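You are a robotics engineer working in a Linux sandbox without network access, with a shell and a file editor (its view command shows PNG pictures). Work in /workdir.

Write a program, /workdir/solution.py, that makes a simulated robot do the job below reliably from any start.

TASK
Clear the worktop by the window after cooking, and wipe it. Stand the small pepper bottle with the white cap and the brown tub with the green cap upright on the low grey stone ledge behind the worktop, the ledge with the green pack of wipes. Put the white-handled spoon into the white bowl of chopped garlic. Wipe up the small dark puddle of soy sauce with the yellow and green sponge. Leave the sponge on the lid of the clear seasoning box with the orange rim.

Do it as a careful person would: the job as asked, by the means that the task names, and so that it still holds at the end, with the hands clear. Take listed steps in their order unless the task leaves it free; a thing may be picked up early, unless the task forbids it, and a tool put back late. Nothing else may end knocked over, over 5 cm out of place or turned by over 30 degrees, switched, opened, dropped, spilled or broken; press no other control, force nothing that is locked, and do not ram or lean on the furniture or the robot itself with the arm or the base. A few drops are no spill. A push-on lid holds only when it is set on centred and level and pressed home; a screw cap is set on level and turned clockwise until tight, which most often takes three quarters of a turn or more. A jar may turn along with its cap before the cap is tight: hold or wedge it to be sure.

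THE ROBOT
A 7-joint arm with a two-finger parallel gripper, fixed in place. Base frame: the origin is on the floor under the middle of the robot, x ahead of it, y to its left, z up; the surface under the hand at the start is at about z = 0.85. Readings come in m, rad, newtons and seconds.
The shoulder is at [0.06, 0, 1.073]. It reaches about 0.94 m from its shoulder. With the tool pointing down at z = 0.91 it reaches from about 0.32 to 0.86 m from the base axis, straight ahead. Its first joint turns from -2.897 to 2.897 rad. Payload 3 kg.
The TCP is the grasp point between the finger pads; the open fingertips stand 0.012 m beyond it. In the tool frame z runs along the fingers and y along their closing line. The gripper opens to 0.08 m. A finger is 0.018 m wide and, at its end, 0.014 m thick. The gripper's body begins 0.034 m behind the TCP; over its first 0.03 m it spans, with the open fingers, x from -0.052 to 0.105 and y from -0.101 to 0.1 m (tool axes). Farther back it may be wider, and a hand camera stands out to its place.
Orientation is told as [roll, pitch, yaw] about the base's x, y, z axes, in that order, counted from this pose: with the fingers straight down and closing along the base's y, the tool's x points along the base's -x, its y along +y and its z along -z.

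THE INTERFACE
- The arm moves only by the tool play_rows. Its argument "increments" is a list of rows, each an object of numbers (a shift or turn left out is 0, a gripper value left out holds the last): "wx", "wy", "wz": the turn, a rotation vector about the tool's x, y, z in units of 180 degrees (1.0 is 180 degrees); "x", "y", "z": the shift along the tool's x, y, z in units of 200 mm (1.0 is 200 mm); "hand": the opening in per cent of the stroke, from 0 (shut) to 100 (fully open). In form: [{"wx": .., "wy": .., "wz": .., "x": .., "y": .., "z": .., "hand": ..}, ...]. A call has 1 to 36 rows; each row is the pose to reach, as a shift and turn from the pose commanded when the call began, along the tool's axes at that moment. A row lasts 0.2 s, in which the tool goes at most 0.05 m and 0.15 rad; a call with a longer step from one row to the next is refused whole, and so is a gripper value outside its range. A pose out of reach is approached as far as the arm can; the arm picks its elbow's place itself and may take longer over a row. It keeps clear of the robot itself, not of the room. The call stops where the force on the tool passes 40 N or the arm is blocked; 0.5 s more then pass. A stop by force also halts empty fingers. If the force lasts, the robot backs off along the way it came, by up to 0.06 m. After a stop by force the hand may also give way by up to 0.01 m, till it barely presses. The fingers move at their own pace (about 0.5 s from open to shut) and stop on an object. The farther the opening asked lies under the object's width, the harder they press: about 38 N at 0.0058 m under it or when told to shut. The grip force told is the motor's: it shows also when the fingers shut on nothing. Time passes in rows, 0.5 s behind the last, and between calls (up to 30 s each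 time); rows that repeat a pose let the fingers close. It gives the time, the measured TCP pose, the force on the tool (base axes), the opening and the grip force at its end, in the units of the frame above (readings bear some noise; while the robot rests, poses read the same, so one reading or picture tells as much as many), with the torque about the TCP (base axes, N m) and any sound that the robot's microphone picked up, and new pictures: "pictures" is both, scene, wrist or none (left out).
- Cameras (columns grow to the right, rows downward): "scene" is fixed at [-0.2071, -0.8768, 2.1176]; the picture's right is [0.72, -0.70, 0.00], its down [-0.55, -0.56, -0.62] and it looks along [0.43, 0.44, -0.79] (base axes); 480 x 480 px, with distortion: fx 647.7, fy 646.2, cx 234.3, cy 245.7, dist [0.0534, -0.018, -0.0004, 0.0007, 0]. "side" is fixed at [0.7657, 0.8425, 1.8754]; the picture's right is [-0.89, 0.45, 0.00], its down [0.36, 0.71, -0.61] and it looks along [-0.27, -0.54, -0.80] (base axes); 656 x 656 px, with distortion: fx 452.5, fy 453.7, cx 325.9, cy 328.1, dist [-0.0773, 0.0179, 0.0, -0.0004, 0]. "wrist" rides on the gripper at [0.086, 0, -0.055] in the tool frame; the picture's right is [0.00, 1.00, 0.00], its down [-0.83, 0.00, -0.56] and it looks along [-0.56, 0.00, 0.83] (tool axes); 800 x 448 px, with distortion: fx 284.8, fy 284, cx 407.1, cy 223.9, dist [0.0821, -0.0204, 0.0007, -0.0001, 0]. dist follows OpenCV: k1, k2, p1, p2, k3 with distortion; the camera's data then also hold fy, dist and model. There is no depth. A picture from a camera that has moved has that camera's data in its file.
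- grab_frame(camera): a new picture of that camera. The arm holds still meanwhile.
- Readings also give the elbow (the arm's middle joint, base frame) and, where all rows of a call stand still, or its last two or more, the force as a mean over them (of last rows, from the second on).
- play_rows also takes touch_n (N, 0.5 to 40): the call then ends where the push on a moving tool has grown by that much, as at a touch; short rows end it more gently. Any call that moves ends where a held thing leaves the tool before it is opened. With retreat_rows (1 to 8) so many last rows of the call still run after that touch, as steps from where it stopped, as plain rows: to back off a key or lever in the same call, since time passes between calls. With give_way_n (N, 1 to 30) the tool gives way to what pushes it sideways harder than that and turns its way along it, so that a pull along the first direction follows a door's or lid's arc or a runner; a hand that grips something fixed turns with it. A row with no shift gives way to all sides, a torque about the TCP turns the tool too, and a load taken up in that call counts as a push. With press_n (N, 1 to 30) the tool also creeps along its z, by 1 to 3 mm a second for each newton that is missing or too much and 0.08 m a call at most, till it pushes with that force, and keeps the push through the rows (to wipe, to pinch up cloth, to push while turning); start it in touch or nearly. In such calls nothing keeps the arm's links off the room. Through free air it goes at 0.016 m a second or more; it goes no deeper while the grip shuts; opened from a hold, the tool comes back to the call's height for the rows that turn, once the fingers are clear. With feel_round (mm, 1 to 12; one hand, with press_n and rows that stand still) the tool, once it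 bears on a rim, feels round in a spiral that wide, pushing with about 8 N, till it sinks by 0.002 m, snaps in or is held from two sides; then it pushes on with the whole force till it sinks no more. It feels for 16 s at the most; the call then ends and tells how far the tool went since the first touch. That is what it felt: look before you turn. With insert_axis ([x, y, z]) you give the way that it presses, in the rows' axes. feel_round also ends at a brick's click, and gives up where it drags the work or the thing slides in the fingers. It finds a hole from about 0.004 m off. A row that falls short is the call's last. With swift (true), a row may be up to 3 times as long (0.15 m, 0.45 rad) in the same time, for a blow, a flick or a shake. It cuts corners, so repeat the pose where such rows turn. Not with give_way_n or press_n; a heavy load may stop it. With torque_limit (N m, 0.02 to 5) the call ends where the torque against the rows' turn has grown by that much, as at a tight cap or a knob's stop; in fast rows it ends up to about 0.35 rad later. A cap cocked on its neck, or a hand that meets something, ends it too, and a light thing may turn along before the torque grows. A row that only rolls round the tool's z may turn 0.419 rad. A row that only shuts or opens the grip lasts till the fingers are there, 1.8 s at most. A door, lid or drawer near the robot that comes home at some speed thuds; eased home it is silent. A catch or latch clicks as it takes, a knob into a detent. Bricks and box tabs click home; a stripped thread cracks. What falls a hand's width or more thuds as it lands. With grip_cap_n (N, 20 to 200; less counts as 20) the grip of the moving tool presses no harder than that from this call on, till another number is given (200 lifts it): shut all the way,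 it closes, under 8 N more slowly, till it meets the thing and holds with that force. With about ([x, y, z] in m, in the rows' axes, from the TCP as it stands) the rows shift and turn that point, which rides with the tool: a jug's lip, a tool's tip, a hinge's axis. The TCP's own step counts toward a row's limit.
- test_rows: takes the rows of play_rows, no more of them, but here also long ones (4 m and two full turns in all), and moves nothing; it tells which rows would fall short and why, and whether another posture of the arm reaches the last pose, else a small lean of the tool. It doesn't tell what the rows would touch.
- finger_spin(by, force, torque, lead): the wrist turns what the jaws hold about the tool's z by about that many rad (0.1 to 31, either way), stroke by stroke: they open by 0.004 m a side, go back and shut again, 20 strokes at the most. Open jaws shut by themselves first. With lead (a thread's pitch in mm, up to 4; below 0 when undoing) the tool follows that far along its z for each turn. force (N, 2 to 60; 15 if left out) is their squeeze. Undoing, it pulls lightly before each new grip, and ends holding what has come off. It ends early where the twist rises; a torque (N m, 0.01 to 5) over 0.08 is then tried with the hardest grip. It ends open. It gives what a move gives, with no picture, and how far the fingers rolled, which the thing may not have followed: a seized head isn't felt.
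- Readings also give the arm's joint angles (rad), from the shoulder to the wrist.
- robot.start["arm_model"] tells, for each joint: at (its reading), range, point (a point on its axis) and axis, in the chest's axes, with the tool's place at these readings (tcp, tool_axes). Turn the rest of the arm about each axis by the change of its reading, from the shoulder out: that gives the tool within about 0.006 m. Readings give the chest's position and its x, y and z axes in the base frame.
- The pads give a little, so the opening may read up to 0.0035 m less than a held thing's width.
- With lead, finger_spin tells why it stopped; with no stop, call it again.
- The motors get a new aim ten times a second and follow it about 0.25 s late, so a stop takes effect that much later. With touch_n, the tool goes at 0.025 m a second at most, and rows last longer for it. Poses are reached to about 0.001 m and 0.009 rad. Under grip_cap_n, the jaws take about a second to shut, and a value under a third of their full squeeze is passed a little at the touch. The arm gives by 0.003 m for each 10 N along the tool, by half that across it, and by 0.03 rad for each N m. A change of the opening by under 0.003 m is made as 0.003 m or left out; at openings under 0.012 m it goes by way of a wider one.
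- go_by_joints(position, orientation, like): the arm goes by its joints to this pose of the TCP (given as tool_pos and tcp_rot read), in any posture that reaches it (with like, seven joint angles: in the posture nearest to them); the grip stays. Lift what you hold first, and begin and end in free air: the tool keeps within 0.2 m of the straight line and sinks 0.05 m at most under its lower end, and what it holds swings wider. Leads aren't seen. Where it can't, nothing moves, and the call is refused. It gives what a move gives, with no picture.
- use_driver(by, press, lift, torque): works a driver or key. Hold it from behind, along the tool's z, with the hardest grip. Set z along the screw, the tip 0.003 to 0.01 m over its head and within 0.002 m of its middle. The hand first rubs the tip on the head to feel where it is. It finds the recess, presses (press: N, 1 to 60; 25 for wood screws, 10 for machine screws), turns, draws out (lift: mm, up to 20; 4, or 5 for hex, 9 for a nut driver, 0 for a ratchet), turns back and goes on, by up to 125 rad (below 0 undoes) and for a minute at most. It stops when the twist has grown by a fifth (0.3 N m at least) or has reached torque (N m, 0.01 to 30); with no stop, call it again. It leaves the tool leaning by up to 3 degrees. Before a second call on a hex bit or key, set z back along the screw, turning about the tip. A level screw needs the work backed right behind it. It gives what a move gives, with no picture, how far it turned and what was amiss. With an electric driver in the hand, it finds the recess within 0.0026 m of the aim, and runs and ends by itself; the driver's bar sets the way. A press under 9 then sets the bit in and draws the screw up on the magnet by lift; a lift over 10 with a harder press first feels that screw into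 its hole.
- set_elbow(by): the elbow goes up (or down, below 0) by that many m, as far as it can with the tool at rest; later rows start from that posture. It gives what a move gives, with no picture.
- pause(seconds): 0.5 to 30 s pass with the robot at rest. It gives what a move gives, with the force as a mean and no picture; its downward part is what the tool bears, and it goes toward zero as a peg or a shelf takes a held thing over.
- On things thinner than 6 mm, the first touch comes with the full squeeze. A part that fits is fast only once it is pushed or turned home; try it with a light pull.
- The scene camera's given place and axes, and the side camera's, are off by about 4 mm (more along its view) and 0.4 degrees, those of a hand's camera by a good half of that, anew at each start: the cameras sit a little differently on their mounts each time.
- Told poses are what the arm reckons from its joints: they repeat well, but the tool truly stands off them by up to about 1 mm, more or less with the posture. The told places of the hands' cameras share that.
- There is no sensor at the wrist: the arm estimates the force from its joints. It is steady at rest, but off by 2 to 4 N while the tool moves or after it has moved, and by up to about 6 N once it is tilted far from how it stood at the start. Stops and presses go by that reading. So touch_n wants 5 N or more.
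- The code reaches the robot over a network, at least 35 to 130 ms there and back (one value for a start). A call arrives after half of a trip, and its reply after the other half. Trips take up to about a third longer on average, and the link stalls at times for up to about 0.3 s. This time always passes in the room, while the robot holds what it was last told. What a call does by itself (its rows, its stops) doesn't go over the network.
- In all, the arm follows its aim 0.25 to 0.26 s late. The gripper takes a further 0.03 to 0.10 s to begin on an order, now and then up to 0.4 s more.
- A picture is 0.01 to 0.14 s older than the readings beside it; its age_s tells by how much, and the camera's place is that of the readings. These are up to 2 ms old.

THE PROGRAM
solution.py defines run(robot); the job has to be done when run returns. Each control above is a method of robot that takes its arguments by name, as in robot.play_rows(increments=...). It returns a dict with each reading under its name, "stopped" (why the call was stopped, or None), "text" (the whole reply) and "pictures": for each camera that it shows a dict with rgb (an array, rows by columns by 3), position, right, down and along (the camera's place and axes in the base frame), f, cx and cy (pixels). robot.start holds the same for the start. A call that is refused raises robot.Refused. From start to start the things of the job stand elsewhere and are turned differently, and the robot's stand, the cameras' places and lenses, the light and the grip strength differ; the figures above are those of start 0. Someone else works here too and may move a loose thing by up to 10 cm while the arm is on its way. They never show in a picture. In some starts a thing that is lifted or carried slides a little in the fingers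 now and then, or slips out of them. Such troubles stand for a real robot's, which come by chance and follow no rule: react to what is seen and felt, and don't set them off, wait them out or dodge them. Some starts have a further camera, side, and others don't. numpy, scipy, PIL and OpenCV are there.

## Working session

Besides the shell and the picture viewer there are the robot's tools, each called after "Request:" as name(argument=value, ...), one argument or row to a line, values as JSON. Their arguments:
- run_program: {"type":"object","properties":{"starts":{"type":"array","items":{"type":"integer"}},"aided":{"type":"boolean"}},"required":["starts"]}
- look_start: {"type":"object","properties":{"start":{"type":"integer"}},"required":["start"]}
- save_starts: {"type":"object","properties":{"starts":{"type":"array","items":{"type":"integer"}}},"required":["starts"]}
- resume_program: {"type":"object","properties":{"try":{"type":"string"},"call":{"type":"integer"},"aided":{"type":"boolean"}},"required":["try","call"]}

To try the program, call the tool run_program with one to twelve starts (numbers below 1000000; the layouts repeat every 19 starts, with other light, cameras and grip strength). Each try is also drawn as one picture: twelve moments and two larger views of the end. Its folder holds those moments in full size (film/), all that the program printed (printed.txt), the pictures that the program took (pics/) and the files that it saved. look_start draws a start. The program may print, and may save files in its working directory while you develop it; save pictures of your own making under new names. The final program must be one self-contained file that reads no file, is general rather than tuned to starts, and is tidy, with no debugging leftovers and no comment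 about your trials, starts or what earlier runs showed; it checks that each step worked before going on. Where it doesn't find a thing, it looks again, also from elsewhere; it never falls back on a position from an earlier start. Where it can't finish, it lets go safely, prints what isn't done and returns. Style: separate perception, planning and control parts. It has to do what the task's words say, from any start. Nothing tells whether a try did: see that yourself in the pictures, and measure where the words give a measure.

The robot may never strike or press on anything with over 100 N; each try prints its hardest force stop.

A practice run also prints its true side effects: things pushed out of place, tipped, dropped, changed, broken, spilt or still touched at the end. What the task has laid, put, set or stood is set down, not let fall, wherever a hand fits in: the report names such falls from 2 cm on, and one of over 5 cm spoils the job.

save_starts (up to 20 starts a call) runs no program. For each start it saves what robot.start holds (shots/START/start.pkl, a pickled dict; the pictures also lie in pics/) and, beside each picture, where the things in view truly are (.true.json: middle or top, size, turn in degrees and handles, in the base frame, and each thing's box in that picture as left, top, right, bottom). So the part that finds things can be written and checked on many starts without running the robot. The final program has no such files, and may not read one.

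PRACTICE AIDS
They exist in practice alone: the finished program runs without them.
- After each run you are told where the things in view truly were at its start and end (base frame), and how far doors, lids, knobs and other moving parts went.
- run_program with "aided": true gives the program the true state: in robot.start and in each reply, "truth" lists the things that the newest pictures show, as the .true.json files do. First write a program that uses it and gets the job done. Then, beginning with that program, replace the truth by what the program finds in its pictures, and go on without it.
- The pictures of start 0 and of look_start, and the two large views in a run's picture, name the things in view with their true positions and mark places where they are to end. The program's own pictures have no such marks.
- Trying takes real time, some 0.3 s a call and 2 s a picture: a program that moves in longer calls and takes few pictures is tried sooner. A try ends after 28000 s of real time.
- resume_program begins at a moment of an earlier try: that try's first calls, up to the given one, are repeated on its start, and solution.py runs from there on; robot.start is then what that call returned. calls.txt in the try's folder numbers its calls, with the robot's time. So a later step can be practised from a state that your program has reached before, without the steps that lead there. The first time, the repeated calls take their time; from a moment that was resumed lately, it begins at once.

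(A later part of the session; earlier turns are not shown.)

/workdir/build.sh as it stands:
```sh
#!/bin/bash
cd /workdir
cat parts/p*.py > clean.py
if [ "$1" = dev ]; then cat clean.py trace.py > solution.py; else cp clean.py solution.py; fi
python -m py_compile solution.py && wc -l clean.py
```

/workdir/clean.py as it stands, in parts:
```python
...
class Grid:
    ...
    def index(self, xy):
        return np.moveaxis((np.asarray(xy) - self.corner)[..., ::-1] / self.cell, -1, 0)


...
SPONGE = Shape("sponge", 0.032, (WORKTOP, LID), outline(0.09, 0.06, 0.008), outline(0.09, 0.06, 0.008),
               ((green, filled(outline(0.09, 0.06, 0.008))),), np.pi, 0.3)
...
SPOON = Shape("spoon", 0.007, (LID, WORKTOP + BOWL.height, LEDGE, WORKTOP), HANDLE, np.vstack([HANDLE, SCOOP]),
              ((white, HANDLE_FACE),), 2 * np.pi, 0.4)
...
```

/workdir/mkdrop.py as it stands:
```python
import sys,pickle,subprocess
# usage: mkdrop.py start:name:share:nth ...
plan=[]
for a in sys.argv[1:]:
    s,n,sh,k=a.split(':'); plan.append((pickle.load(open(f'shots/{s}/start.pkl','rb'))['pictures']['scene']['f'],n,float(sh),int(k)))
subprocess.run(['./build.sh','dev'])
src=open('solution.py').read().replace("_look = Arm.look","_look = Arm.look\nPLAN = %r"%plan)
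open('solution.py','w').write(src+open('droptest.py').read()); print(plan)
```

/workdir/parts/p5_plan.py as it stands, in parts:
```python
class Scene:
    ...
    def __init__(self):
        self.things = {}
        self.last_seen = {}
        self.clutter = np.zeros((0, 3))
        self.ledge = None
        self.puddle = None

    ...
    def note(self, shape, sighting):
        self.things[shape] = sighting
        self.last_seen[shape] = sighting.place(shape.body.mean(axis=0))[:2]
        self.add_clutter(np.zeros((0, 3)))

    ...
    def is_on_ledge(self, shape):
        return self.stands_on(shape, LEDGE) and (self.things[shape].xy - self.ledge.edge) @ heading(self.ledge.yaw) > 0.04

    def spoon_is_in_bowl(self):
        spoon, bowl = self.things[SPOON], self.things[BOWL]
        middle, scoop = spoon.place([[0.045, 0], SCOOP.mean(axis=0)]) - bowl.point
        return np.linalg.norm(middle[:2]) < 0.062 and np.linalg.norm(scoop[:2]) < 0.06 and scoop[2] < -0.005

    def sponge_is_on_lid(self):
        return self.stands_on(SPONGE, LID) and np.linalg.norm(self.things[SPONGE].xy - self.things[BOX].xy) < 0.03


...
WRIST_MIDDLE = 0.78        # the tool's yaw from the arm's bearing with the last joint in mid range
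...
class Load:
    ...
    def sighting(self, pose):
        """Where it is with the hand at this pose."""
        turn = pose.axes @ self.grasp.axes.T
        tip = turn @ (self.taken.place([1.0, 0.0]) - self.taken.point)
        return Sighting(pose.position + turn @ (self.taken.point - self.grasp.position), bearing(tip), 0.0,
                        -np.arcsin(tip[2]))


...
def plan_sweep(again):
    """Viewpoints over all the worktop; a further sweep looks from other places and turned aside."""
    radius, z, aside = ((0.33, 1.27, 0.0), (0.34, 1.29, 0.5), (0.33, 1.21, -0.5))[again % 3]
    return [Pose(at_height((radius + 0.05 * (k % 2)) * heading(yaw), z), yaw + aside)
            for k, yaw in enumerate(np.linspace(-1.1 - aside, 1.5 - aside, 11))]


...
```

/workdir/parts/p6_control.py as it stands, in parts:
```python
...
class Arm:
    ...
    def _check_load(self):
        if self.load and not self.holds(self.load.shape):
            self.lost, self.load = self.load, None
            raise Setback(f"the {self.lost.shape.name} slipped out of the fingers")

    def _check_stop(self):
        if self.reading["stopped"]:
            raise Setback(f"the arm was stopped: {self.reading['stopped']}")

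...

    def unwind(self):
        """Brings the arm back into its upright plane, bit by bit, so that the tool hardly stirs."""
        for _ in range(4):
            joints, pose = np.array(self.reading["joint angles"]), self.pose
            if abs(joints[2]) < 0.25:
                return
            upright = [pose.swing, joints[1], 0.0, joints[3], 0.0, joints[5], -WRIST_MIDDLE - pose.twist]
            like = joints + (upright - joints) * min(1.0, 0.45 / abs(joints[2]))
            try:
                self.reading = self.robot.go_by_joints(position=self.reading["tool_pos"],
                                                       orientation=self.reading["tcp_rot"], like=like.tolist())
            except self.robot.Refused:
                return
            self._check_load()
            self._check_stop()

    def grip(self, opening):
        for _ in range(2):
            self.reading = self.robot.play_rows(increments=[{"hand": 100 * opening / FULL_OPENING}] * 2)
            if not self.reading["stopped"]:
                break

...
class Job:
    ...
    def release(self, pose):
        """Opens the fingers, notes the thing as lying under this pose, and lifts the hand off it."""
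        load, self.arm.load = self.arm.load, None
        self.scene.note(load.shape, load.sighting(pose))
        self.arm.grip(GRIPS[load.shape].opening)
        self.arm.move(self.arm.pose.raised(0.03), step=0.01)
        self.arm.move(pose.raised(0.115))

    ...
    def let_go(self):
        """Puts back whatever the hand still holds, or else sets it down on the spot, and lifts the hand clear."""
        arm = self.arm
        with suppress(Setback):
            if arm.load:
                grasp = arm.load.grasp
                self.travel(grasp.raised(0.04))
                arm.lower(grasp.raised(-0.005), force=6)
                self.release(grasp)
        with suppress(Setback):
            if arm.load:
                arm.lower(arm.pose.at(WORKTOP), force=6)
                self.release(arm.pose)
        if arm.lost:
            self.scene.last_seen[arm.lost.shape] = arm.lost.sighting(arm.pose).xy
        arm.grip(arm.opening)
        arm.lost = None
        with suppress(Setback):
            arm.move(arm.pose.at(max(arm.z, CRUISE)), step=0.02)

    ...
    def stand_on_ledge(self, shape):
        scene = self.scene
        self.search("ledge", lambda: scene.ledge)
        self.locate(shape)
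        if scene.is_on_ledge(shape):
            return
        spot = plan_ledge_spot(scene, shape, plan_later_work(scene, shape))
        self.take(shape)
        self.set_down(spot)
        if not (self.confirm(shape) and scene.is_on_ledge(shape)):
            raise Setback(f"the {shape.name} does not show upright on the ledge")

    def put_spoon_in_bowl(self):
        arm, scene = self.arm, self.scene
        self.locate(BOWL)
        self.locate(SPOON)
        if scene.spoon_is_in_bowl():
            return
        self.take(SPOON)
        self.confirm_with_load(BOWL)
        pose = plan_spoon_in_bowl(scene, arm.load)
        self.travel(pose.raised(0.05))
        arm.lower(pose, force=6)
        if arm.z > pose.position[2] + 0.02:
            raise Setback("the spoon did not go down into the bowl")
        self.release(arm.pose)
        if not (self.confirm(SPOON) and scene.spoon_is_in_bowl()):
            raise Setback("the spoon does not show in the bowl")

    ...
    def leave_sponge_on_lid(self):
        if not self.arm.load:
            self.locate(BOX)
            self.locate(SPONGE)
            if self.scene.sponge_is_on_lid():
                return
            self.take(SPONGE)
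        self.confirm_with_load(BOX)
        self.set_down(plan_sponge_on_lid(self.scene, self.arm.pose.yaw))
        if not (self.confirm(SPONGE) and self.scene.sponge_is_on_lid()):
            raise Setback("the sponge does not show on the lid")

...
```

Request:
run_program(
  starts=[40,41,42,43,44,45,46,47],
  aided=true,
)

```text
start 40: the program ran to its end; ended at 124 s after 77 calls; force stops 0; side effects: sponge was laid on the spill, not wiped over it; picture: runs/017_start40/film.png
truly, at the start (base frame, m): white pepper bottle middle [0.41, -0.01, 0.903], turned -90.0 degrees; stone ledge top [0.69, 0.33, 0.885], turned -90.0 degrees; chicken powder tub middle [0.344, 0.291, 0.895], turned -39.0 degrees; white-handled spoon middle [0.392, 0.109, 0.94], turned -123.0 degrees; white bowl middle [0.374, -0.167, 0.884], turned 112.0 degrees; sponge middle [0.299, -0.516, 0.866]; seasoning box top top [0.386, 0.106, 0.932], turned -90.0 degrees; seasoning box clasp middle [0.484, 0.106, 0.935], turned to 88.0 degrees (shut 0.0, open 90.0); lid middle [0.554, 0.034, 0.973], turned -90.0 degrees; wipes pack lid middle [0.572, 0.246, 0.951], turned to -0.0 degrees (shut 0.0, open 150.0); wipes lid frame middle [0.572, 0.247, 0.947], turned -90.0 degrees; seasoning box lid middle [0.386, 0.106, 0.93], turned to -0.0 degrees (shut 0.0, open 105.0); lid middle [0.41, -0.01, 0.951], turned -90.0 degrees; kitchen wipes pack middle [0.57, 0.247, 0.915]; five-spice jar middle [0.554, 0.034, 0.933], turned -90.0 degrees; stock cup middle [0.422, 0.136, 0.889], turned -90.0 degrees
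truly, at the end (base frame, m): white pepper bottle middle [0.674, 0.007, 0.938], turned -138.0 degrees; stone ledge top [0.69, 0.33, 0.885], turned -90.0 degrees; chicken powder tub middle [0.344, 0.291, 0.895], turned -39.0 degrees; white-handled spoon middle [0.392, 0.109, 0.94], turned -123.0 degrees; white bowl middle [0.374, -0.167, 0.884], turned 112.0 degrees; sponge middle [0.299, -0.516, 0.866]; seasoning box top top [0.386, 0.106, 0.932], turned -90.0 degrees; lid middle [0.674, 0.007, 0.986], turned -138.0 degrees; lid middle [0.554, 0.034, 0.973], turned -90.0 degrees; lid middle [0.632, -0.146, 1.111], turned -125.0 degrees; soy sauce bottle middle [0.632, -0.146, 1.001], turned -125.0 degrees; five-spice jar middle [0.554, 0.034, 0.933], turned -90.0 degrees; seasoning box clasp middle [0.484, 0.106, 0.935], turned to 88.0 degrees (shut 0.0, open 90.0); wipes pack lid middle [0.572, 0.246, 0.951], turned to -0.0 degrees (shut 0.0, open 150.0); wipes lid frame middle [0.572, 0.247, 0.947], turned -90.0 degrees; light switch rocker middle [0.601, -0.256, 0.967], turned to 7.0 degrees (shut -7.0, open 7.0)
truly, parts that move: seasoning box clasp turns from 0 (shut) to 90 (open) degrees: 88 at the start, 88 to 88 on the way, 88 at the end; wipes pack lid turns from 0 (shut) to 150 (open) degrees: -0 at the start, -0 to -0 on the way, -0 at the end; seasoning box lid turns from 0 (shut) to 105 (open) degrees: -0 at the start, -0 to -0 on the way, -0 at the end; light switch rocker turns from -7 (shut) to 7 (open) degrees: 7 at the start, 7 to 7 on the way, 7 at the end
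pepper [None]

start 41: the program ran to its end; ended at 178 s after 137 calls; force stops 0; side effects: pepper bottle tipped; pepper bottle was dropped, not set down; sponge was laid on the spill, not wiped over it; picture: runs/017_start41/film.png
truly, at the start (base frame, m): white pepper bottle middle [0.439, -0.069, 0.903], turned 156.0 degrees; stone ledge top [0.74, 0.28, 0.885], turned -90.0 degrees; chicken powder tub middle [0.366, 0.221, 0.895], turned 114.0 degrees; white-handled spoon middle [0.471, 0.124, 0.934], turned 78.0 degrees; white bowl middle [0.449, -0.221, 0.884], turned -14.0 degrees; sponge middle [0.377, -0.623, 0.866]; seasoning box top top [0.436, 0.056, 0.932], turned -90.0 degrees; lid middle [0.366, 0.221, 0.935], turned 114.0 degrees; wipes pack lid middle [0.622, 0.196, 0.95], turned to -0.0 degrees (shut 0.0, open 150.0); wipes lid frame middle [0.622, 0.197, 0.947], turned -90.0 degrees; seasoning box lid middle [0.436, 0.056, 0.93], turned to -0.0 degrees (shut 0.0, open 105.0); kitchen wipes pack middle [0.62, 0.197, 0.915]; seasoning box clasp middle [0.534, 0.056, 0.935], turned to 88.0 degrees (shut 0.0, open 90.0); pepper cup middle [0.393, 0.086, 0.889], turned -90.0 degrees; stock cup middle [0.472, 0.086, 0.889], turned -90.0 degrees; little plastic spoon middle [0.431, 0.056, 0.886], turned -142.0 degrees
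truly, at the end (base frame, m): white pepper bottle middle [0.684, 0.042, 0.908], turned 118.0 degrees; stone ledge top [0.74, 0.28, 0.885], turned -90.0 degrees; chicken powder tub middle [0.366, 0.221, 0.895], turned 114.0 degrees; white-handled spoon middle [0.471, 0.124, 0.934], turned 78.0 degrees; white bowl middle [0.449, -0.221, 0.884], turned -14.0 degrees; sponge middle [0.377, -0.623, 0.866]; seasoning box top top [0.436, 0.056, 0.932], turned -90.0 degrees
truly, parts that move: wipes pack lid turns from 0 (shut) to 150 (open) degrees: -0 at the start, -0 to -0 on the way, -0 at the end; seasoning box lid turns from 0 (shut) to 105 (open) degrees: -0 at the start, -0 to -0 on the way, -0 at the end; seasoning box clasp turns from 0 (shut) to 90 (open) degrees: 88 at the start, 88 to 88 on the way, 88 at the end; light switch rocker turns from -7 (shut) to 7 (open) degrees: 7 at the start, 7 to 7 on the way, 7 at the end; window handle turns from 0 (shut) to 90 (open) degrees: 0 at the start, 0 to 0 on the way, 0 at the end
pepper [Setback('the arm fell short')]

start 42: the program ran to its end; ended at 128 s after 78 calls; force stops 0; side effects: sponge was laid on the spill, not wiped over it; picture: runs/017_start42/film.png
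truly, at the start (base frame, m): white pepper bottle middle [0.267, 0.25, 0.903], turned 176.0 degrees; stone ledge top [0.255, 0.721, 0.885], turned -45.0 degrees; chicken powder tub middle [0.001, 0.462, 0.895], turned 2.0 degrees; white-handled spoon middle [0.197, 0.386, 0.939], turned 62.0 degrees; white bowl middle [0.369, 0.127, 0.884], turned 15.0 degrees; sponge middle [0.583, -0.165, 0.866]; seasoning box top top [0.198, 0.348, 0.932], turned -45.0 degrees; lid middle [0.368, 0.415, 0.973], turned -45.0 degrees; lid middle [0.55, 0.344, 1.111], turned -80.0 degrees; lid middle [0.267, 0.25, 0.951], turned 176.0 degrees; five-spice jar middle [0.368, 0.415, 0.933], turned -45.0 degrees; seasoning box clasp middle [0.267, 0.418, 0.935], turned to 88.0 degrees (shut 0.0, open 90.0); seasoning box lid middle [0.198, 0.348, 0.93], turned to -0.0 degrees (shut 0.0, open 105.0); soy sauce bottle middle [0.55, 0.344, 1.001], turned -80.0 degrees; sugar cup middle [0.246, 0.351, 0.889], turned -45.0 degrees; stock cup middle [0.202, 0.395, 0.889], turned -45.0 degrees
truly, at the end (base frame, m): white pepper bottle middle [0.267, 0.25, 0.903], turned 176.0 degrees; stone ledge top [0.255, 0.721, 0.885], turned -45.0 degrees; chicken powder tub middle [0.125, 0.701, 0.93], turned -12.0 degrees; white-handled spoon middle [0.197, 0.386, 0.939], turned 62.0 degrees; white bowl middle [0.369, 0.127, 0.884], turned 15.0 degrees; sponge middle [0.583, -0.165, 0.866]; seasoning box top top [0.198, 0.348, 0.932], turned -45.0 degrees; lid middle [0.125, 0.701, 0.97], turned -12.0 degrees; wipes pack lid middle [0.23, 0.578, 0.951], turned to -0.0 degrees (shut 0.0, open 150.0); wipes lid frame middle [0.23, 0.579, 0.947], turned -45.0 degrees; kitchen wipes pack middle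 [0.229, 0.578, 0.915]; seasoning box clasp middle [0.267, 0.418, 0.935], turned to 88.0 degrees (shut 0.0, open 90.0); stock cup middle [0.202, 0.395, 0.889], turned -45.0 degrees; seasoning box lid middle [0.198, 0.348, 0.93], turned to -0.0 degrees (shut 0.0, open 105.0); lid middle [0.368, 0.415, 0.973], turned -45.0 degrees; five-spice jar middle [0.368, 0.415, 0.933], turned -45.0 degrees
truly, parts that move: seasoning box clasp turns from 0 (shut) to 90 (open) degrees: 88 at the start, 88 to 88 on the way, 88 at the end; seasoning box lid turns from 0 (shut) to 105 (open) degrees: -0 at the start, -0 to -0 on the way, -0 at the end; light switch rocker turns from -7 (shut) to 7 (open) degrees: 7 at the start, 7 to 7 on the way, 7 at the end; wipes pack lid turns from 0 (shut) to 150 (open) degrees: -0 at the start, -0 to -0 on the way, -0 at the end
tub [None]

start 43: the program ran to its end; ended at 178 s after 133 calls; force stops 0; side effects: chicken tin tipped; chicken tin was dropped, not set down; sponge was laid on the spill, not wiped over it; picture: runs/017_start43/film.png
truly, at the start (base frame, m): white pepper bottle middle [0.362, 0.277, 0.903], turned 49.0 degrees; stone ledge top [0.325, 0.721, 0.885], turned -45.0 degrees; chicken powder tub middle [0.155, 0.446, 0.895], turned -41.0 degrees; white-handled spoon middle [0.26, 0.365, 0.94], turned 79.0 degrees; white bowl middle [0.461, 0.154, 0.884], turned 13.0 degrees; sponge middle [0.624, -0.111, 0.866]; seasoning box top top [0.268, 0.348, 0.932], turned -45.0 degrees; wipes pack lid middle [0.301, 0.578, 0.951], turned to -0.0 degrees (shut 0.0, open 150.0); lid middle [0.155, 0.446, 0.935], turned -41.0 degrees; wipes lid frame middle [0.3, 0.579, 0.947], turned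 -45.0 degrees; kitchen wipes pack middle [0.299, 0.578, 0.915]; seasoning box clasp middle [0.337, 0.418, 0.935], turned to 88.0 degrees (shut 0.0, open 90.0); seasoning box lid middle [0.268, 0.348, 0.93], turned to -0.0 degrees (shut 0.0, open 105.0); lid middle [0.438, 0.415, 0.973], turned -45.0 degrees; stock cup middle [0.273, 0.395, 0.889], turned -45.0 degrees; pepper cup middle [0.217, 0.339, 0.889], turned -45.0 degrees
truly, at the end (base frame, m): white pepper bottle middle [0.362, 0.277, 0.903], turned 49.0 degrees; chicken powder tub middle [0.122, 0.544, 0.877], turned -46.0 degrees; white-handled spoon middle [0.26, 0.365, 0.94], turned 79.0 degrees; white bowl middle [0.461, 0.154, 0.884], turned 13.0 degrees; sponge middle [0.624, -0.111, 0.866]; seasoning box top top [0.268, 0.348, 0.932], turned -45.0 degrees; lid middle [0.093, 0.516, 0.878], turned -46.0 degrees
truly, parts that move: wipes pack lid turns from 0 (shut) to 150 (open) degrees: -0 at the start, -0 to -0 on the way, -0 at the end; seasoning box clasp turns from 0 (shut) to 90 (open) degrees: 88 at the start, 88 to 88 on the way, 88 at the end; seasoning box lid turns from 0 (shut) to 105 (open) degrees: -0 at the start, -0 to -0 on the way, -0 at the end; light switch rocker turns from -7 (shut) to 7 (open) degrees: 7 at the start, 7 to 7 on the way, 7 at the end
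tub [Setback('the arm fell short')]

start 44: the program ran to its end; ended at 193 s after 122 calls; force stops 0; side effects: sponge was laid on the spill, not wiped over it; picture: runs/017_start44/film.png
truly, at the start (base frame, m): white pepper bottle middle [0.399, -0.1, 0.903], turned 3.0 degrees; stone ledge top [0.74, 0.23, 0.885], turned -90.0 degrees; chicken powder tub middle [0.38, 0.17, 0.895], turned -90.0 degrees; white-handled spoon middle [0.423, 0.053, 0.94], turned -8.0 degrees; white bowl middle [0.398, -0.257, 0.884], turned -11.0 degrees; sponge middle [0.346, -0.679, 0.866]; seasoning box top top [0.436, 0.006, 0.932], turned -90.0 degrees; lid middle [0.399, -0.1, 0.951], turned 3.0 degrees; crumpled tissue middle [0.509, -0.433, 0.872], its own corners [[0.477, -0.443, 0.854], [0.507, -0.443, 0.853], [0.559, -0.428, 0.851], [0.511, -0.401, 0.864]], 26% lying open; lid middle [0.682, -0.246, 1.111], turned -125.0 degrees; light switch rocker middle [0.65, -0.356, 0.967], turned to 7.0 degrees (shut -7.0, open 7.0); starch bag middle [0.595, -0.422, 0.934], turned -87.0 degrees; salt cup middle [0.393, -0.026, 0.889], turned -90.0 degrees
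truly, at the end (base frame, m): white pepper bottle middle [0.727, -0.088, 0.938], turned -58.0 degrees; stone ledge top [0.74, 0.23, 0.885], turned -90.0 degrees; chicken powder tub middle [0.38, 0.17, 0.895], turned -90.0 degrees; white-handled spoon middle [0.385, -0.214, 0.913], turned -76.0 degrees; white bowl middle [0.398, -0.257, 0.884], turned -11.0 degrees; sponge middle [0.346, -0.679, 0.866]; seasoning box top top [0.436, 0.006, 0.932], turned -90.0 degrees; salt cup middle [0.393, -0.026, 0.889], turned -90.0 degrees; seasoning box lid middle [0.436, 0.006, 0.93], turned to -0.0 degrees (shut 0.0, open 105.0); sugar cup middle [0.472, -0.026, 0.889], turned -90.0 degrees; little plastic spoon middle [0.431, 0.006, 0.886], turned -142.0 degrees; seasoning box middle [0.439, 0.006, 0.889], turned -90.0 degrees; lid middle [0.603, -0.067, 0.973], turned -90.0 degrees; seasoning box clasp middle [0.534, 0.006, 0.935], turned to 88.0 degrees (shut 0.0, open 90.0); pepper cup middle [0.393, 0.036, 0.889], turned -90.0 degrees; five-spice jar middle [0.603, -0.067, 0.933], turned -90.0 degrees
truly, parts that move: light switch rocker turns from -7 (shut) to 7 (open) degrees: 7 at the start, 7 to 7 on the way, 7 at the end; seasoning box lid turns from 0 (shut) to 105 (open) degrees: -0 at the start, -0 to -0 on the way, -0 at the end; seasoning box clasp turns from 0 (shut) to 90 (open) degrees: 88 at the start, 88 to 88 on the way, 88 at the end; wipes pack lid turns from 0 (shut) to 150 (open) degrees: -0 at the start, -0 to -0 on the way, -0 at the end
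spoon [None]

start 45: the program ran to its end; ended at 152 s after 102 calls; force stops 0; side effects: spoon was dropped, not set down; sponge was laid on the spill, not wiped over it; white-handled spoon was let fall 12 cm into its place; picture: runs/017_start45/film.png
truly, at the start (base frame, m): white pepper bottle middle [0.392, 0.314, 0.903], turned -46.0 degrees; stone ledge top [0.325, 0.721, 0.885], turned -45.0 degrees; chicken powder tub middle [0.118, 0.472, 0.895], turned -103.0 degrees; white-handled spoon middle [0.264, 0.354, 0.94], turned -8.0 degrees; white bowl middle [0.36, 0.156, 0.884], turned -45.0 degrees; sponge middle [0.707, -0.151, 0.866]; seasoning box top top [0.268, 0.348, 0.932], turned -45.0 degrees; seasoning box lid middle [0.268, 0.348, 0.93], turned to -0.0 degrees (shut 0.0, open 105.0); seasoning box clasp middle [0.337, 0.418, 0.935], turned to 88.0 degrees (shut 0.0, open 90.0); lid middle [0.118, 0.472, 0.935], turned -103.0 degrees; lid middle [0.438, 0.415, 0.973], turned -45.0 degrees; wipes pack lid middle [0.301, 0.578, 0.951], turned to -0.0 degrees (shut 0.0, open 150.0); lid middle [0.392, 0.314, 0.951], turned -46.0 degrees; wipes lid frame middle [0.3, 0.579, 0.947], turned -45.0 degrees; stock cup middle [0.273, 0.395, 0.889], turned -45.0 degrees; pepper cup middle [0.217, 0.339, 0.889], turned -45.0 degrees
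truly, at the end (base frame, m): white pepper bottle middle [0.557, 0.469, 0.938], turned -75.0 degrees; stone ledge top [0.325, 0.721, 0.885], turned -45.0 degrees; chicken powder tub middle [0.118, 0.472, 0.895], turned -103.0 degrees; white-handled spoon middle [0.322, 0.187, 0.913], turned -43.0 degrees; white bowl middle [0.36, 0.156, 0.884], turned -45.0 degrees; sponge middle [0.707, -0.151, 0.866]; seasoning box top top [0.268, 0.348, 0.932], turned -45.0 degrees; seasoning box lid middle [0.268, 0.348, 0.93], turned to -0.0 degrees (shut 0.0, open 105.0); salt cup middle [0.261, 0.295, 0.889], turned -45.0 degrees; little plastic spoon middle [0.265, 0.344, 0.886], turned -97.0 degrees; sugar cup middle [0.317, 0.351, 0.889], turned -45.0 degrees; seasoning box middle [0.27, 0.35, 0.889], turned -45.0 degrees; pepper cup middle [0.217, 0.339, 0.889], turned -45.0 degrees; lid middle [0.438, 0.415, 0.973], turned -45.0 degrees; seasoning box clasp middle [0.337, 0.418, 0.935], turned to 88.0 degrees (shut 0.0, open 90.0); lid middle [0.621, 0.344, 1.111], turned -80.0 degrees
truly, parts that move: seasoning box lid turns from 0 (shut) to 105 (open) degrees: -0 at the start, -0 to -0 on the way, -0 at the end; seasoning box clasp turns from 0 (shut) to 90 (open) degrees: 88 at the start, 88 to 88 on the way, 88 at the end; wipes pack lid turns from 0 (shut) to 150 (open) degrees: -0 at the start, -0 to -0 on the way, -0 at the end; light switch rocker turns from -7 (shut) to 7 (open) degrees: 7 at the start, 7 to 7 on the way, 7 at the end
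spoon [None]

start 46: the program ran to its end; ended at 246 s after 155 calls; force stops 0; side effects: sponge was dropped, not set down; picture: runs/017_start46/film.png
truly, at the start (base frame, m): white pepper bottle middle [0.375, 0.369, 0.903], turned -168.0 degrees; stone ledge top [0.325, 0.792, 0.885], turned -45.0 degrees; chicken powder tub middle [0.144, 0.547, 0.895], turned -134.0 degrees; white-handled spoon middle [0.233, 0.433, 0.94], turned 24.0 degrees; white bowl middle [0.452, 0.209, 0.884], turned -116.0 degrees; sponge middle [0.741, -0.094, 0.866]; seasoning box top top [0.268, 0.419, 0.932], turned -45.0 degrees; seasoning box lid middle [0.268, 0.419, 0.93], turned to -0.0 degrees (shut 0.0, open 105.0); lid middle [0.144, 0.547, 0.935], turned -134.0 degrees; pepper cup middle [0.217, 0.41, 0.889], turned -45.0 degrees; salt cup middle [0.261, 0.366, 0.889], turned -45.0 degrees; little plastic spoon middle [0.265, 0.415, 0.886], turned -97.0 degrees; seasoning box middle [0.27, 0.421, 0.889], turned -45.0 degrees; lid middle [0.375, 0.369, 0.951], turned -168.0 degrees; stock cup middle [0.273, 0.466, 0.889], turned -45.0 degrees; seasoning box clasp middle [0.337, 0.488, 0.935], turned to 88.0 degrees (shut 0.0, open 90.0)
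truly, at the end (base frame, m): white pepper bottle middle [0.375, 0.369, 0.903], turned -168.0 degrees; stone ledge top [0.325, 0.792, 0.885], turned -45.0 degrees; chicken powder tub middle [0.144, 0.547, 0.895], turned -134.0 degrees; white-handled spoon middle [0.233, 0.433, 0.94], turned 24.0 degrees; white bowl middle [0.452, 0.209, 0.884], turned -116.0 degrees; sponge middle [0.451, 0.214, 0.889]; seasoning box top top [0.268, 0.419, 0.932], turned -45.0 degrees; lid middle [0.375, 0.369, 0.951], turned -168.0 degrees; lid middle [0.621, 0.415, 1.111], turned -80.0 degrees; crumpled tissue middle [0.63, 0.16, 0.872], its own corners [[0.615, 0.13, 0.854], [0.636, 0.151, 0.853], [0.662, 0.199, 0.851], [0.609, 0.184, 0.864]], 26% lying open; light switch rocker middle [0.676, 0.315, 0.967], turned to 7.0 degrees (shut -7.0, open 7.0); starch bag middle [0.684, 0.229, 0.934], turned -42.0 degrees; soy sauce bottle middle [0.621, 0.415, 1.001], turned -80.0 degrees; lid middle [0.438, 0.486, 0.973], turned -45.0 degrees; seasoning box lid middle [0.268, 0.419, 0.93], turned to -0.0 degrees (shut 0.0, open 105.0); salt cup middle [0.261, 0.366, 0.889], turned -45.0 degrees
truly, parts that move: seasoning box lid turns from 0 (shut) to 105 (open) degrees: -0 at the start, -0 to -0 on the way, -0 at the end; seasoning box clasp turns from 0 (shut) to 90 (open) degrees: 88 at the start, 88 to 88 on the way, 88 at the end; light switch rocker turns from -7 (shut) to 7 (open) degrees: 7 at the start, 7 to 7 on the way, 7 at the end; hob power key slides from 0 (shut) to 2 (open) mm: -0 at the start, -0 to -0 on the way, -0 at the end; narrow cupboard door turns from 0 (shut) to 108 (open) degrees: 0 at the start, 0 to 0 on the way, 0 at the end
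sponge [None, Setback('there is no room for the hand')]

start 47: the program ran to its end; ended at 125 s after 78 calls; force stops 0; side effects: sponge was laid on the spill, not wiped over it; picture: runs/017_start47/film.png
truly, at the start (base frame, m): white pepper bottle middle [0.389, 0.301, 0.903], turned -133.0 degrees; chicken powder tub middle [0.147, 0.427, 0.895], turned 96.0 degrees; white-handled spoon middle [0.233, 0.362, 0.94], turned 24.0 degrees; white bowl middle [0.416, 0.143, 0.884], turned 33.0 degrees; sponge middle [0.663, -0.196, 0.866]; seasoning box top top [0.268, 0.348, 0.932], turned -45.0 degrees; lid middle [0.621, 0.344, 1.111], turned -80.0 degrees; soy sauce bottle middle [0.621, 0.344, 1.001], turned -80.0 degrees; lid middle [0.389, 0.301, 0.951], turned -133.0 degrees; light switch rocker middle [0.676, 0.244, 0.967], turned to 7.0 degrees (shut -7.0, open 7.0); lid middle [0.438, 0.415, 0.973], turned -45.0 degrees; five-spice jar middle [0.438, 0.415, 0.933], turned -45.0 degrees; starch bag middle [0.684, 0.158, 0.934], turned -42.0 degrees; seasoning box clasp middle [0.338, 0.418, 0.935], turned to 88.0 degrees (shut 0.0, open 90.0); seasoning box lid middle [0.268, 0.348, 0.93], turned to -0.0 degrees (shut 0.0, open 105.0); crumpled tissue middle [0.63, 0.089, 0.872], its own corners [[0.615, 0.059, 0.854], [0.636, 0.08, 0.853], [0.662, 0.128, 0.851], [0.609, 0.113, 0.864]], 26% lying open
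truly, at the end (base frame, m): white pepper bottle middle [0.546, 0.485, 0.938], turned -162.0 degrees; stone ledge top [0.325, 0.721, 0.885], turned -45.0 degrees; chicken powder tub middle [0.147, 0.427, 0.895], turned 96.0 degrees; white-handled spoon middle [0.233, 0.362, 0.94], turned 24.0 degrees; white bowl middle [0.416, 0.143, 0.884], turned 33.0 degrees; sponge middle [0.663, -0.196, 0.866]; seasoning box top top [0.268, 0.348, 0.932], turned -45.0 degrees; lid middle [0.546, 0.485, 0.986], turned -162.0 degrees; lid middle [0.438, 0.415, 0.973], turned -45.0 degrees; lid middle [0.621, 0.344, 1.111], turned -80.0 degrees; soy sauce bottle middle [0.621, 0.344, 1.001], turned -80.0 degrees; five-spice jar middle [0.438, 0.415, 0.933], turned -45.0 degrees; seasoning box clasp middle [0.338, 0.418, 0.935], turned to 88.0 degrees (shut 0.0, open 90.0); wipes pack lid middle [0.301, 0.578, 0.951], turned to -0.0 degrees (shut 0.0, open 150.0); wipes lid frame middle [0.3, 0.579, 0.947], turned -45.0 degrees; light switch rocker middle [0.676, 0.244, 0.967], turned to 7.0 degrees (shut -7.0, open 7.0)
truly, parts that move: light switch rocker turns from -7 (shut) to 7 (open) degrees: 7 at the start, 7 to 7 on the way, 7 at the end; seasoning box clasp turns from 0 (shut) to 90 (open) degrees: 88 at the start, 88 to 88 on the way, 88 at the end; seasoning box lid turns from 0 (shut) to 105 (open) degrees: -0 at the start, -0 to -0 on the way, -0 at the end; wipes pack lid turns from 0 (shut) to 150 (open) degrees: -0 at the start, -0 to -0 on the way, -0 at the end
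pepper [None]
```

```bash
cd /workdir; for s in 40 41 42 43 44 45 46 47; do echo == $s; grep -v "      q \|unwind" runs/017_start$s/log.txt | sed -n '/DROPPED/,$p' | grep "DROPPED\|!!\|SHORT\|attempt\|plan_grasp\| find " | cut -c7-210 | head -9; done; grep -B3 -A3 SHORT runs/017_start41/log.txt | cut -c7-200 | tail -12
```

```text
== 40
t  88.8 DROPPED pepper P(0.531 0.001 1.101 y72 p-0 tw0.5) [('white pepper bottle', [0.471, -0.005, 0.903], 0, -97.0)]
t  98.4 find pepper bottle [0.531 0.001] 0.170 -> S(0.472 -0.004 0.959 y0 p0 s0.92)
t  98.4 plan_grasp  spoon -> P(0.417 0.147 0.946 y416 p-0 tw-0.2)
t  98.4 plan_grasp  pepper bottle -> P(0.472 -0.004 0.931 y60 p0 tw0.3)
t 104.4 plan_grasp  pepper bottle 1.047 -> P(0.471 -0.002 0.931 y60 p0 tw0.3)
t 124.4 attempt  <lambda> -> None P(0.678 0.012 1.081 y32 p0 tw-0.2) w0.0800 g0.1 F [-1.  -1.  -1.6] elb1.37
== 41
t  92.3 DROPPED pepper P(0.682 0.010 1.111 y63 p0 tw0.3) [('white pepper bottle', [0.684, 0.042, 0.908], 90, 118.0)]
t 100.3 find pepper bottle [0.682 0.01 ] 0.170 -> None
t 105.8 find pepper bottle [0.682 0.01 ] 0.250 -> None
t 131.8 find pepper bottle [0.1 0. ] 0.850 -> None
t 168.2   SHORT P(-0.137 0.300 1.211 y86 p0 tw-1.4) P(-0.105 0.334 1.211 y79 p0 tw-1.4)
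t 168.2   SHORT out of reach, approached as far as the arm can: row 2 (row 2: the arm would meet the robot's body; short by 0.012 m and 0.035 rad)
t 168.2   !! sweep the arm fell short
t 170.8   SHORT P(-0.105 0.334 1.270 y79 p0 tw-1.4) P(-0.105 0.334 1.232 y79 p0 tw-1.4)
t 170.8   SHORT out of reach, approached as far as the arm can: row 1 (row 1: the arm would meet the robot's body; short by 0.009 m and 0.0 rad)
== 42
t  95.3 DROPPED tub P(0.058 0.570 0.995 y136 p-0 tw0.0) [('chicken powder tub', [0.027, 0.513, 0.895], 0, 2.0)]
t 103.2 find tub [0.058 0.569] 0.170 -> S(0.026 0.514 0.943 y0 p0 s0.88)
t 103.2 plan_grasp  spoon -> P(0.176 0.351 0.946 y62 p0 tw-0.9)
t 103.2 plan_grasp  tub -> P(0.026 0.514 0.915 y150 p0 tw0.2)
t 109.5 plan_grasp  tub 2.613 -> P(0.026 0.512 0.915 y150 p0 tw0.2)
t 127.8 attempt  <lambda> -> None P(0.124 0.700 1.065 y137 p0 tw0.1) w0.0799 g0.1 F [-1.1  1.1 -1. ] elb1.31
== 43
t  92.3 DROPPED tub P(0.206 0.664 1.045 y132 p-0 tw0.2) [('chicken powder tub', [0.122, 0.544, 0.877], 90, -46.0)]
t 100.3 find tub [0.206 0.664] 0.170 -> None
t 105.9 find tub [0.206 0.664] 0.250 -> None
t 132.1 find tub [0.1 0. ] 0.850 -> None
t 168.2   SHORT P(-0.137 0.300 1.212 y86 p0 tw-1.4) P(-0.104 0.333 1.211 y80 p0 tw-1.4)
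t 168.2   SHORT out of reach, approached as far as the arm can: row 2 (row 2: the arm would meet the robot's body; short by 0.012 m and 0.035 rad)
t 168.2   !! sweep the arm fell short
t 170.7   SHORT P(-0.104 0.334 1.270 y79 p0 tw-1.4) P(-0.104 0.334 1.231 y79 p0 tw-1.4)
t 170.7   SHORT out of reach, approached as far as the arm can: row 1 (row 1: the arm would meet the robot's body; short by 0.01 m and 0.0 rad)
== 44
t 144.8 DROPPED spoon P(0.387 -0.086 1.066 y-3 p0 tw-0.6) [('white-handled spoon', [0.427, -0.027, 0.94], 0, -6.0), ('little plastic spoon', [0.431, 0.006, 0.886], 61, -142.0)]
t 152.9 find bowl [ 0.399 -0.251] 0.170 -> S(0.400 -0.252 0.918 y0 p0 s0.91)
t 159.4 find spoon [ 0.387 -0.086] 0.170 -> S(0.382 -0.019 0.941 y355 p2 s0.75)
t 159.4 plan_grasp  spoon -> P(0.382 -0.019 0.946 y355 p0 tw-0.8)
t 170.8 plan_grasp  spoon -0.096 -> P(0.380 -0.019 0.946 y354 p0 tw-0.8)
t 192.5 attempt  put_spoon_in_bowl -> None P(0.375 -0.173 1.051 y-75 p17 tw-1.6) w0.0362 g0.0 F [-0.1 -1.6 -0.9] elb1.40
== 45
t 138.2 DROPPED spoon P(0.293 0.198 1.067 y-30 p20 tw-2.0) [('white-handled spoon', [0.322, 0.187, 0.913], 32, -43.0), ('little plastic spoon', [0.265, 0.344, 0.886], 61, -97.0)]
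t 146.8 find bowl [0.363 0.157] 0.170 -> S(0.365 0.157 0.918 y0 p0 s0.73)
t 152.3 find spoon [0.291 0.199] 0.170 -> S(0.299 0.214 0.930 y318 p24 s0.51)
t 152.3 attempt  put_spoon_in_bowl -> None P(0.304 0.147 1.165 y34 p-1 tw-0.7) w0.0359 g0.0 F [ 0.2  1.1 -1.2] elb1.33
== 46
t 134.0 DROPPED sponge P(0.409 0.264 1.080 y77 p0 tw-0.1) [('sponge', [0.451, 0.214, 0.889], None, None)]
t 144.5 find seasoning box [0.268 0.421] 0.170 -> S(0.268 0.422 0.930 y44 p0 s0.73)
t 152.1 find sponge [0.409 0.264] 0.170 -> S(0.456 0.214 0.882 y80 p0 s0.45)
t 152.1   !! plan_grasp there is no room for the hand
t 162.1 find seasoning box [0.268 0.422] 0.170 -> S(0.268 0.422 0.930 y44 p0 s0.73)
t 171.1 find sponge [0.456 0.214] 0.170 -> S(0.455 0.212 0.882 y74 p0 s0.41)
t 171.1   !! plan_grasp there is no room for the hand
t 183.7 find seasoning box [0.268 0.422] 0.170 -> S(0.268 0.422 0.930 y44 p0 s0.73)
t 193.0 find sponge [0.455 0.212] 0.170 -> S(0.454 0.212 0.882 y77 p0 s0.41)
== 47
t  88.5 DROPPED pepper P(0.417 0.368 1.101 y105 p0 tw0.3) [('white pepper bottle', [0.389, 0.302, 0.903], 0, -133.0)]
t  96.8 find pepper bottle [0.417 0.368] 0.170 -> S(0.390 0.305 0.959 y0 p0 s0.93)
t  96.8 plan_grasp  spoon -> P(0.194 0.348 0.946 y24 p0 tw-1.6)
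t  96.8 plan_grasp  pepper bottle -> P(0.390 0.305 0.931 y105 p0 tw0.3)
t 103.5 plan_grasp  pepper bottle 1.831 -> P(0.387 0.304 0.931 y105 p0 tw0.3)
t 124.5 attempt  <lambda> -> None P(0.546 0.489 1.081 y77 p0 tw-0.2) w0.0799 g0.1 F [ 1.8 -1.5  0. ] elb1.32
t 173.4   SHORT out of reach, approached as far as the arm can: row 1 (row 1: the arm would meet the robot's body; short by 0.029 m and 0.0 rad)
t 173.4   !! sweep the arm fell short
t 174.4 grip  0.080 -> None P(-0.105 0.333 1.232 y79 p0 tw-1.4) w0.0800 g0.1 F [-0.3  1.5  0.9] elb1.36
t 175.2       q [ 2.71 -0.68 -0.48  2.21 -0.29  1.56  0.95] P(-0.104 0.333 1.232 y79 p0 tw-1.4) elb1.36
t 175.2 let_go  -> None P(-0.104 0.333 1.232 y79 p0 tw-1.4) w0.0800 g0.1 F [-0.3  1.6  0.9] elb1.36
t 175.2    unwind [ 2.71 -0.68 -0.48  2.21 -0.29  1.56  0.95] [ 2.71 -0.68 -0.48  2.21 -0.29  1.56  0.95] 0.0s 0.0000  SHORT 
t 176.1   SHORT P(-0.137 0.300 1.232 y86 p0 tw-1.4) P(-0.105 0.333 1.232 y79 p0 tw-1.4)
t 176.1       q [ 2.71 -0.68 -0.48  2.21 -0.29  1.56  0.95] P(-0.105 0.333 1.232 y79 p0 tw-1.4) elb1.36
t 176.1   SHORT out of reach, approached as far as the arm can: row 1 (row 1: the arm would meet the robot's body; short by 0.023 m and 0.052 rad)
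t 176.1   !! sweep the arm fell short
t 177.1 grip  0.080 -> None P(-0.105 0.333 1.232 y79 p0 tw-1.4) w0.0800 g0.1 F [-0.2  1.5  0.9] elb1.36
t 177.9       q [ 2.71 -0.68 -0.48  2.21 -0.29  1.56  0.95] P(-0.105 0.333 1.232 y79 p0 tw-1.4) elb1.36
```

```bash
cd /workdir && python - <<'E'
p='parts/p5_plan.py'; s=open(p).read()
s=s.replace('''        self.last_seen = {}
''','''        self.last_seen = {}
        self.fallen = set()  # things that slipped out and have not been set down since
''')
s=s.replace("enumerate(np.linspace(-1.1 - aside, 1.5 - aside, 11))","enumerate(np.linspace(-1.1, 1.5 - 0.2 * abs(aside), 11))")
open(p,'w').write(s)
p='parts/p6_control.py'; s=open(p).read()
s=s.replace('''            self.scene.last_seen[arm.lost.shape] = arm.lost.sighting(arm.pose).xy
''','''            self.scene.last_seen[arm.lost.shape] = arm.lost.sighting(arm.pose).xy
            self.scene.fallen.add(arm.lost.shape)
''')
s=s.replace('''        self.scene.note(load.shape, load.sighting(pose))
''','''        self.scene.note(load.shape, load.sighting(pose))
        self.scene.fallen.discard(load.shape)
''')
s=s.replace("        if scene.is_on_ledge(shape):\n            return","        if scene.is_on_ledge(shape) and shape not in scene.fallen:\n            return")
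s=s.replace("        if scene.spoon_is_in_bowl():\n            return","        if scene.spoon_is_in_bowl() and SPOON not in scene.fallen:\n            return")
s=s.replace("            if self.scene.sponge_is_on_lid():\n","            if self.scene.sponge_is_on_lid() and SPONGE not in self.scene.fallen:\n")
old=s[s.index("    def unwind(self):"):s.index("    def grip(self, opening):")]
new='''    def unwind(self):
        """Brings the arm back into its upright plane, bit by bit, so that the tool hardly stirs."""
        drift_before = np.inf
        while 0.25 < abs(self.reading["joint angles"][2]) < drift_before - 0.1:
            joints, pose = np.array(self.reading["joint angles"]), self.pose
            drift_before = abs(joints[2])
            upright = [pose.swing, joints[1], 0.0, joints[3], 0.0, joints[5], -WRIST_MIDDLE - pose.twist]
            like = joints + (upright - joints) * min(1.0, 0.45 / drift_before)
            with suppress(self.robot.Refused):
                self.reading = self.robot.go_by_joints(position=self.reading["tool_pos"],
                                                       orientation=self.reading["tcp_rot"], like=like.tolist())
                self._check_load()
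                self._check_stop()

'''
s=s.replace(old,new)
open(p,'w').write(s)
E
python mkdrop.py 45:spoon:0.9:2 40:spoon:0.99:2 41:spoon:0.75:1 42:spoon:0.99:1 43:spoon:0.5:2 47:spoon:0.9:1 49:spoon:0.8:1 51:spoon:0.3:2
```

```text
1239 clean.py
[(453.2, 'spoon', 0.9, 2), (496.3, 'spoon', 0.99, 2), (382.0, 'spoon', 0.75, 1), (647.7, 'spoon', 0.99, 1), (472.4, 'spoon', 0.5, 2), (472.3, 'spoon', 0.9, 1), (373.1, 'spoon', 0.8, 1), (617.8, 'spoon', 0.3, 2)]
```

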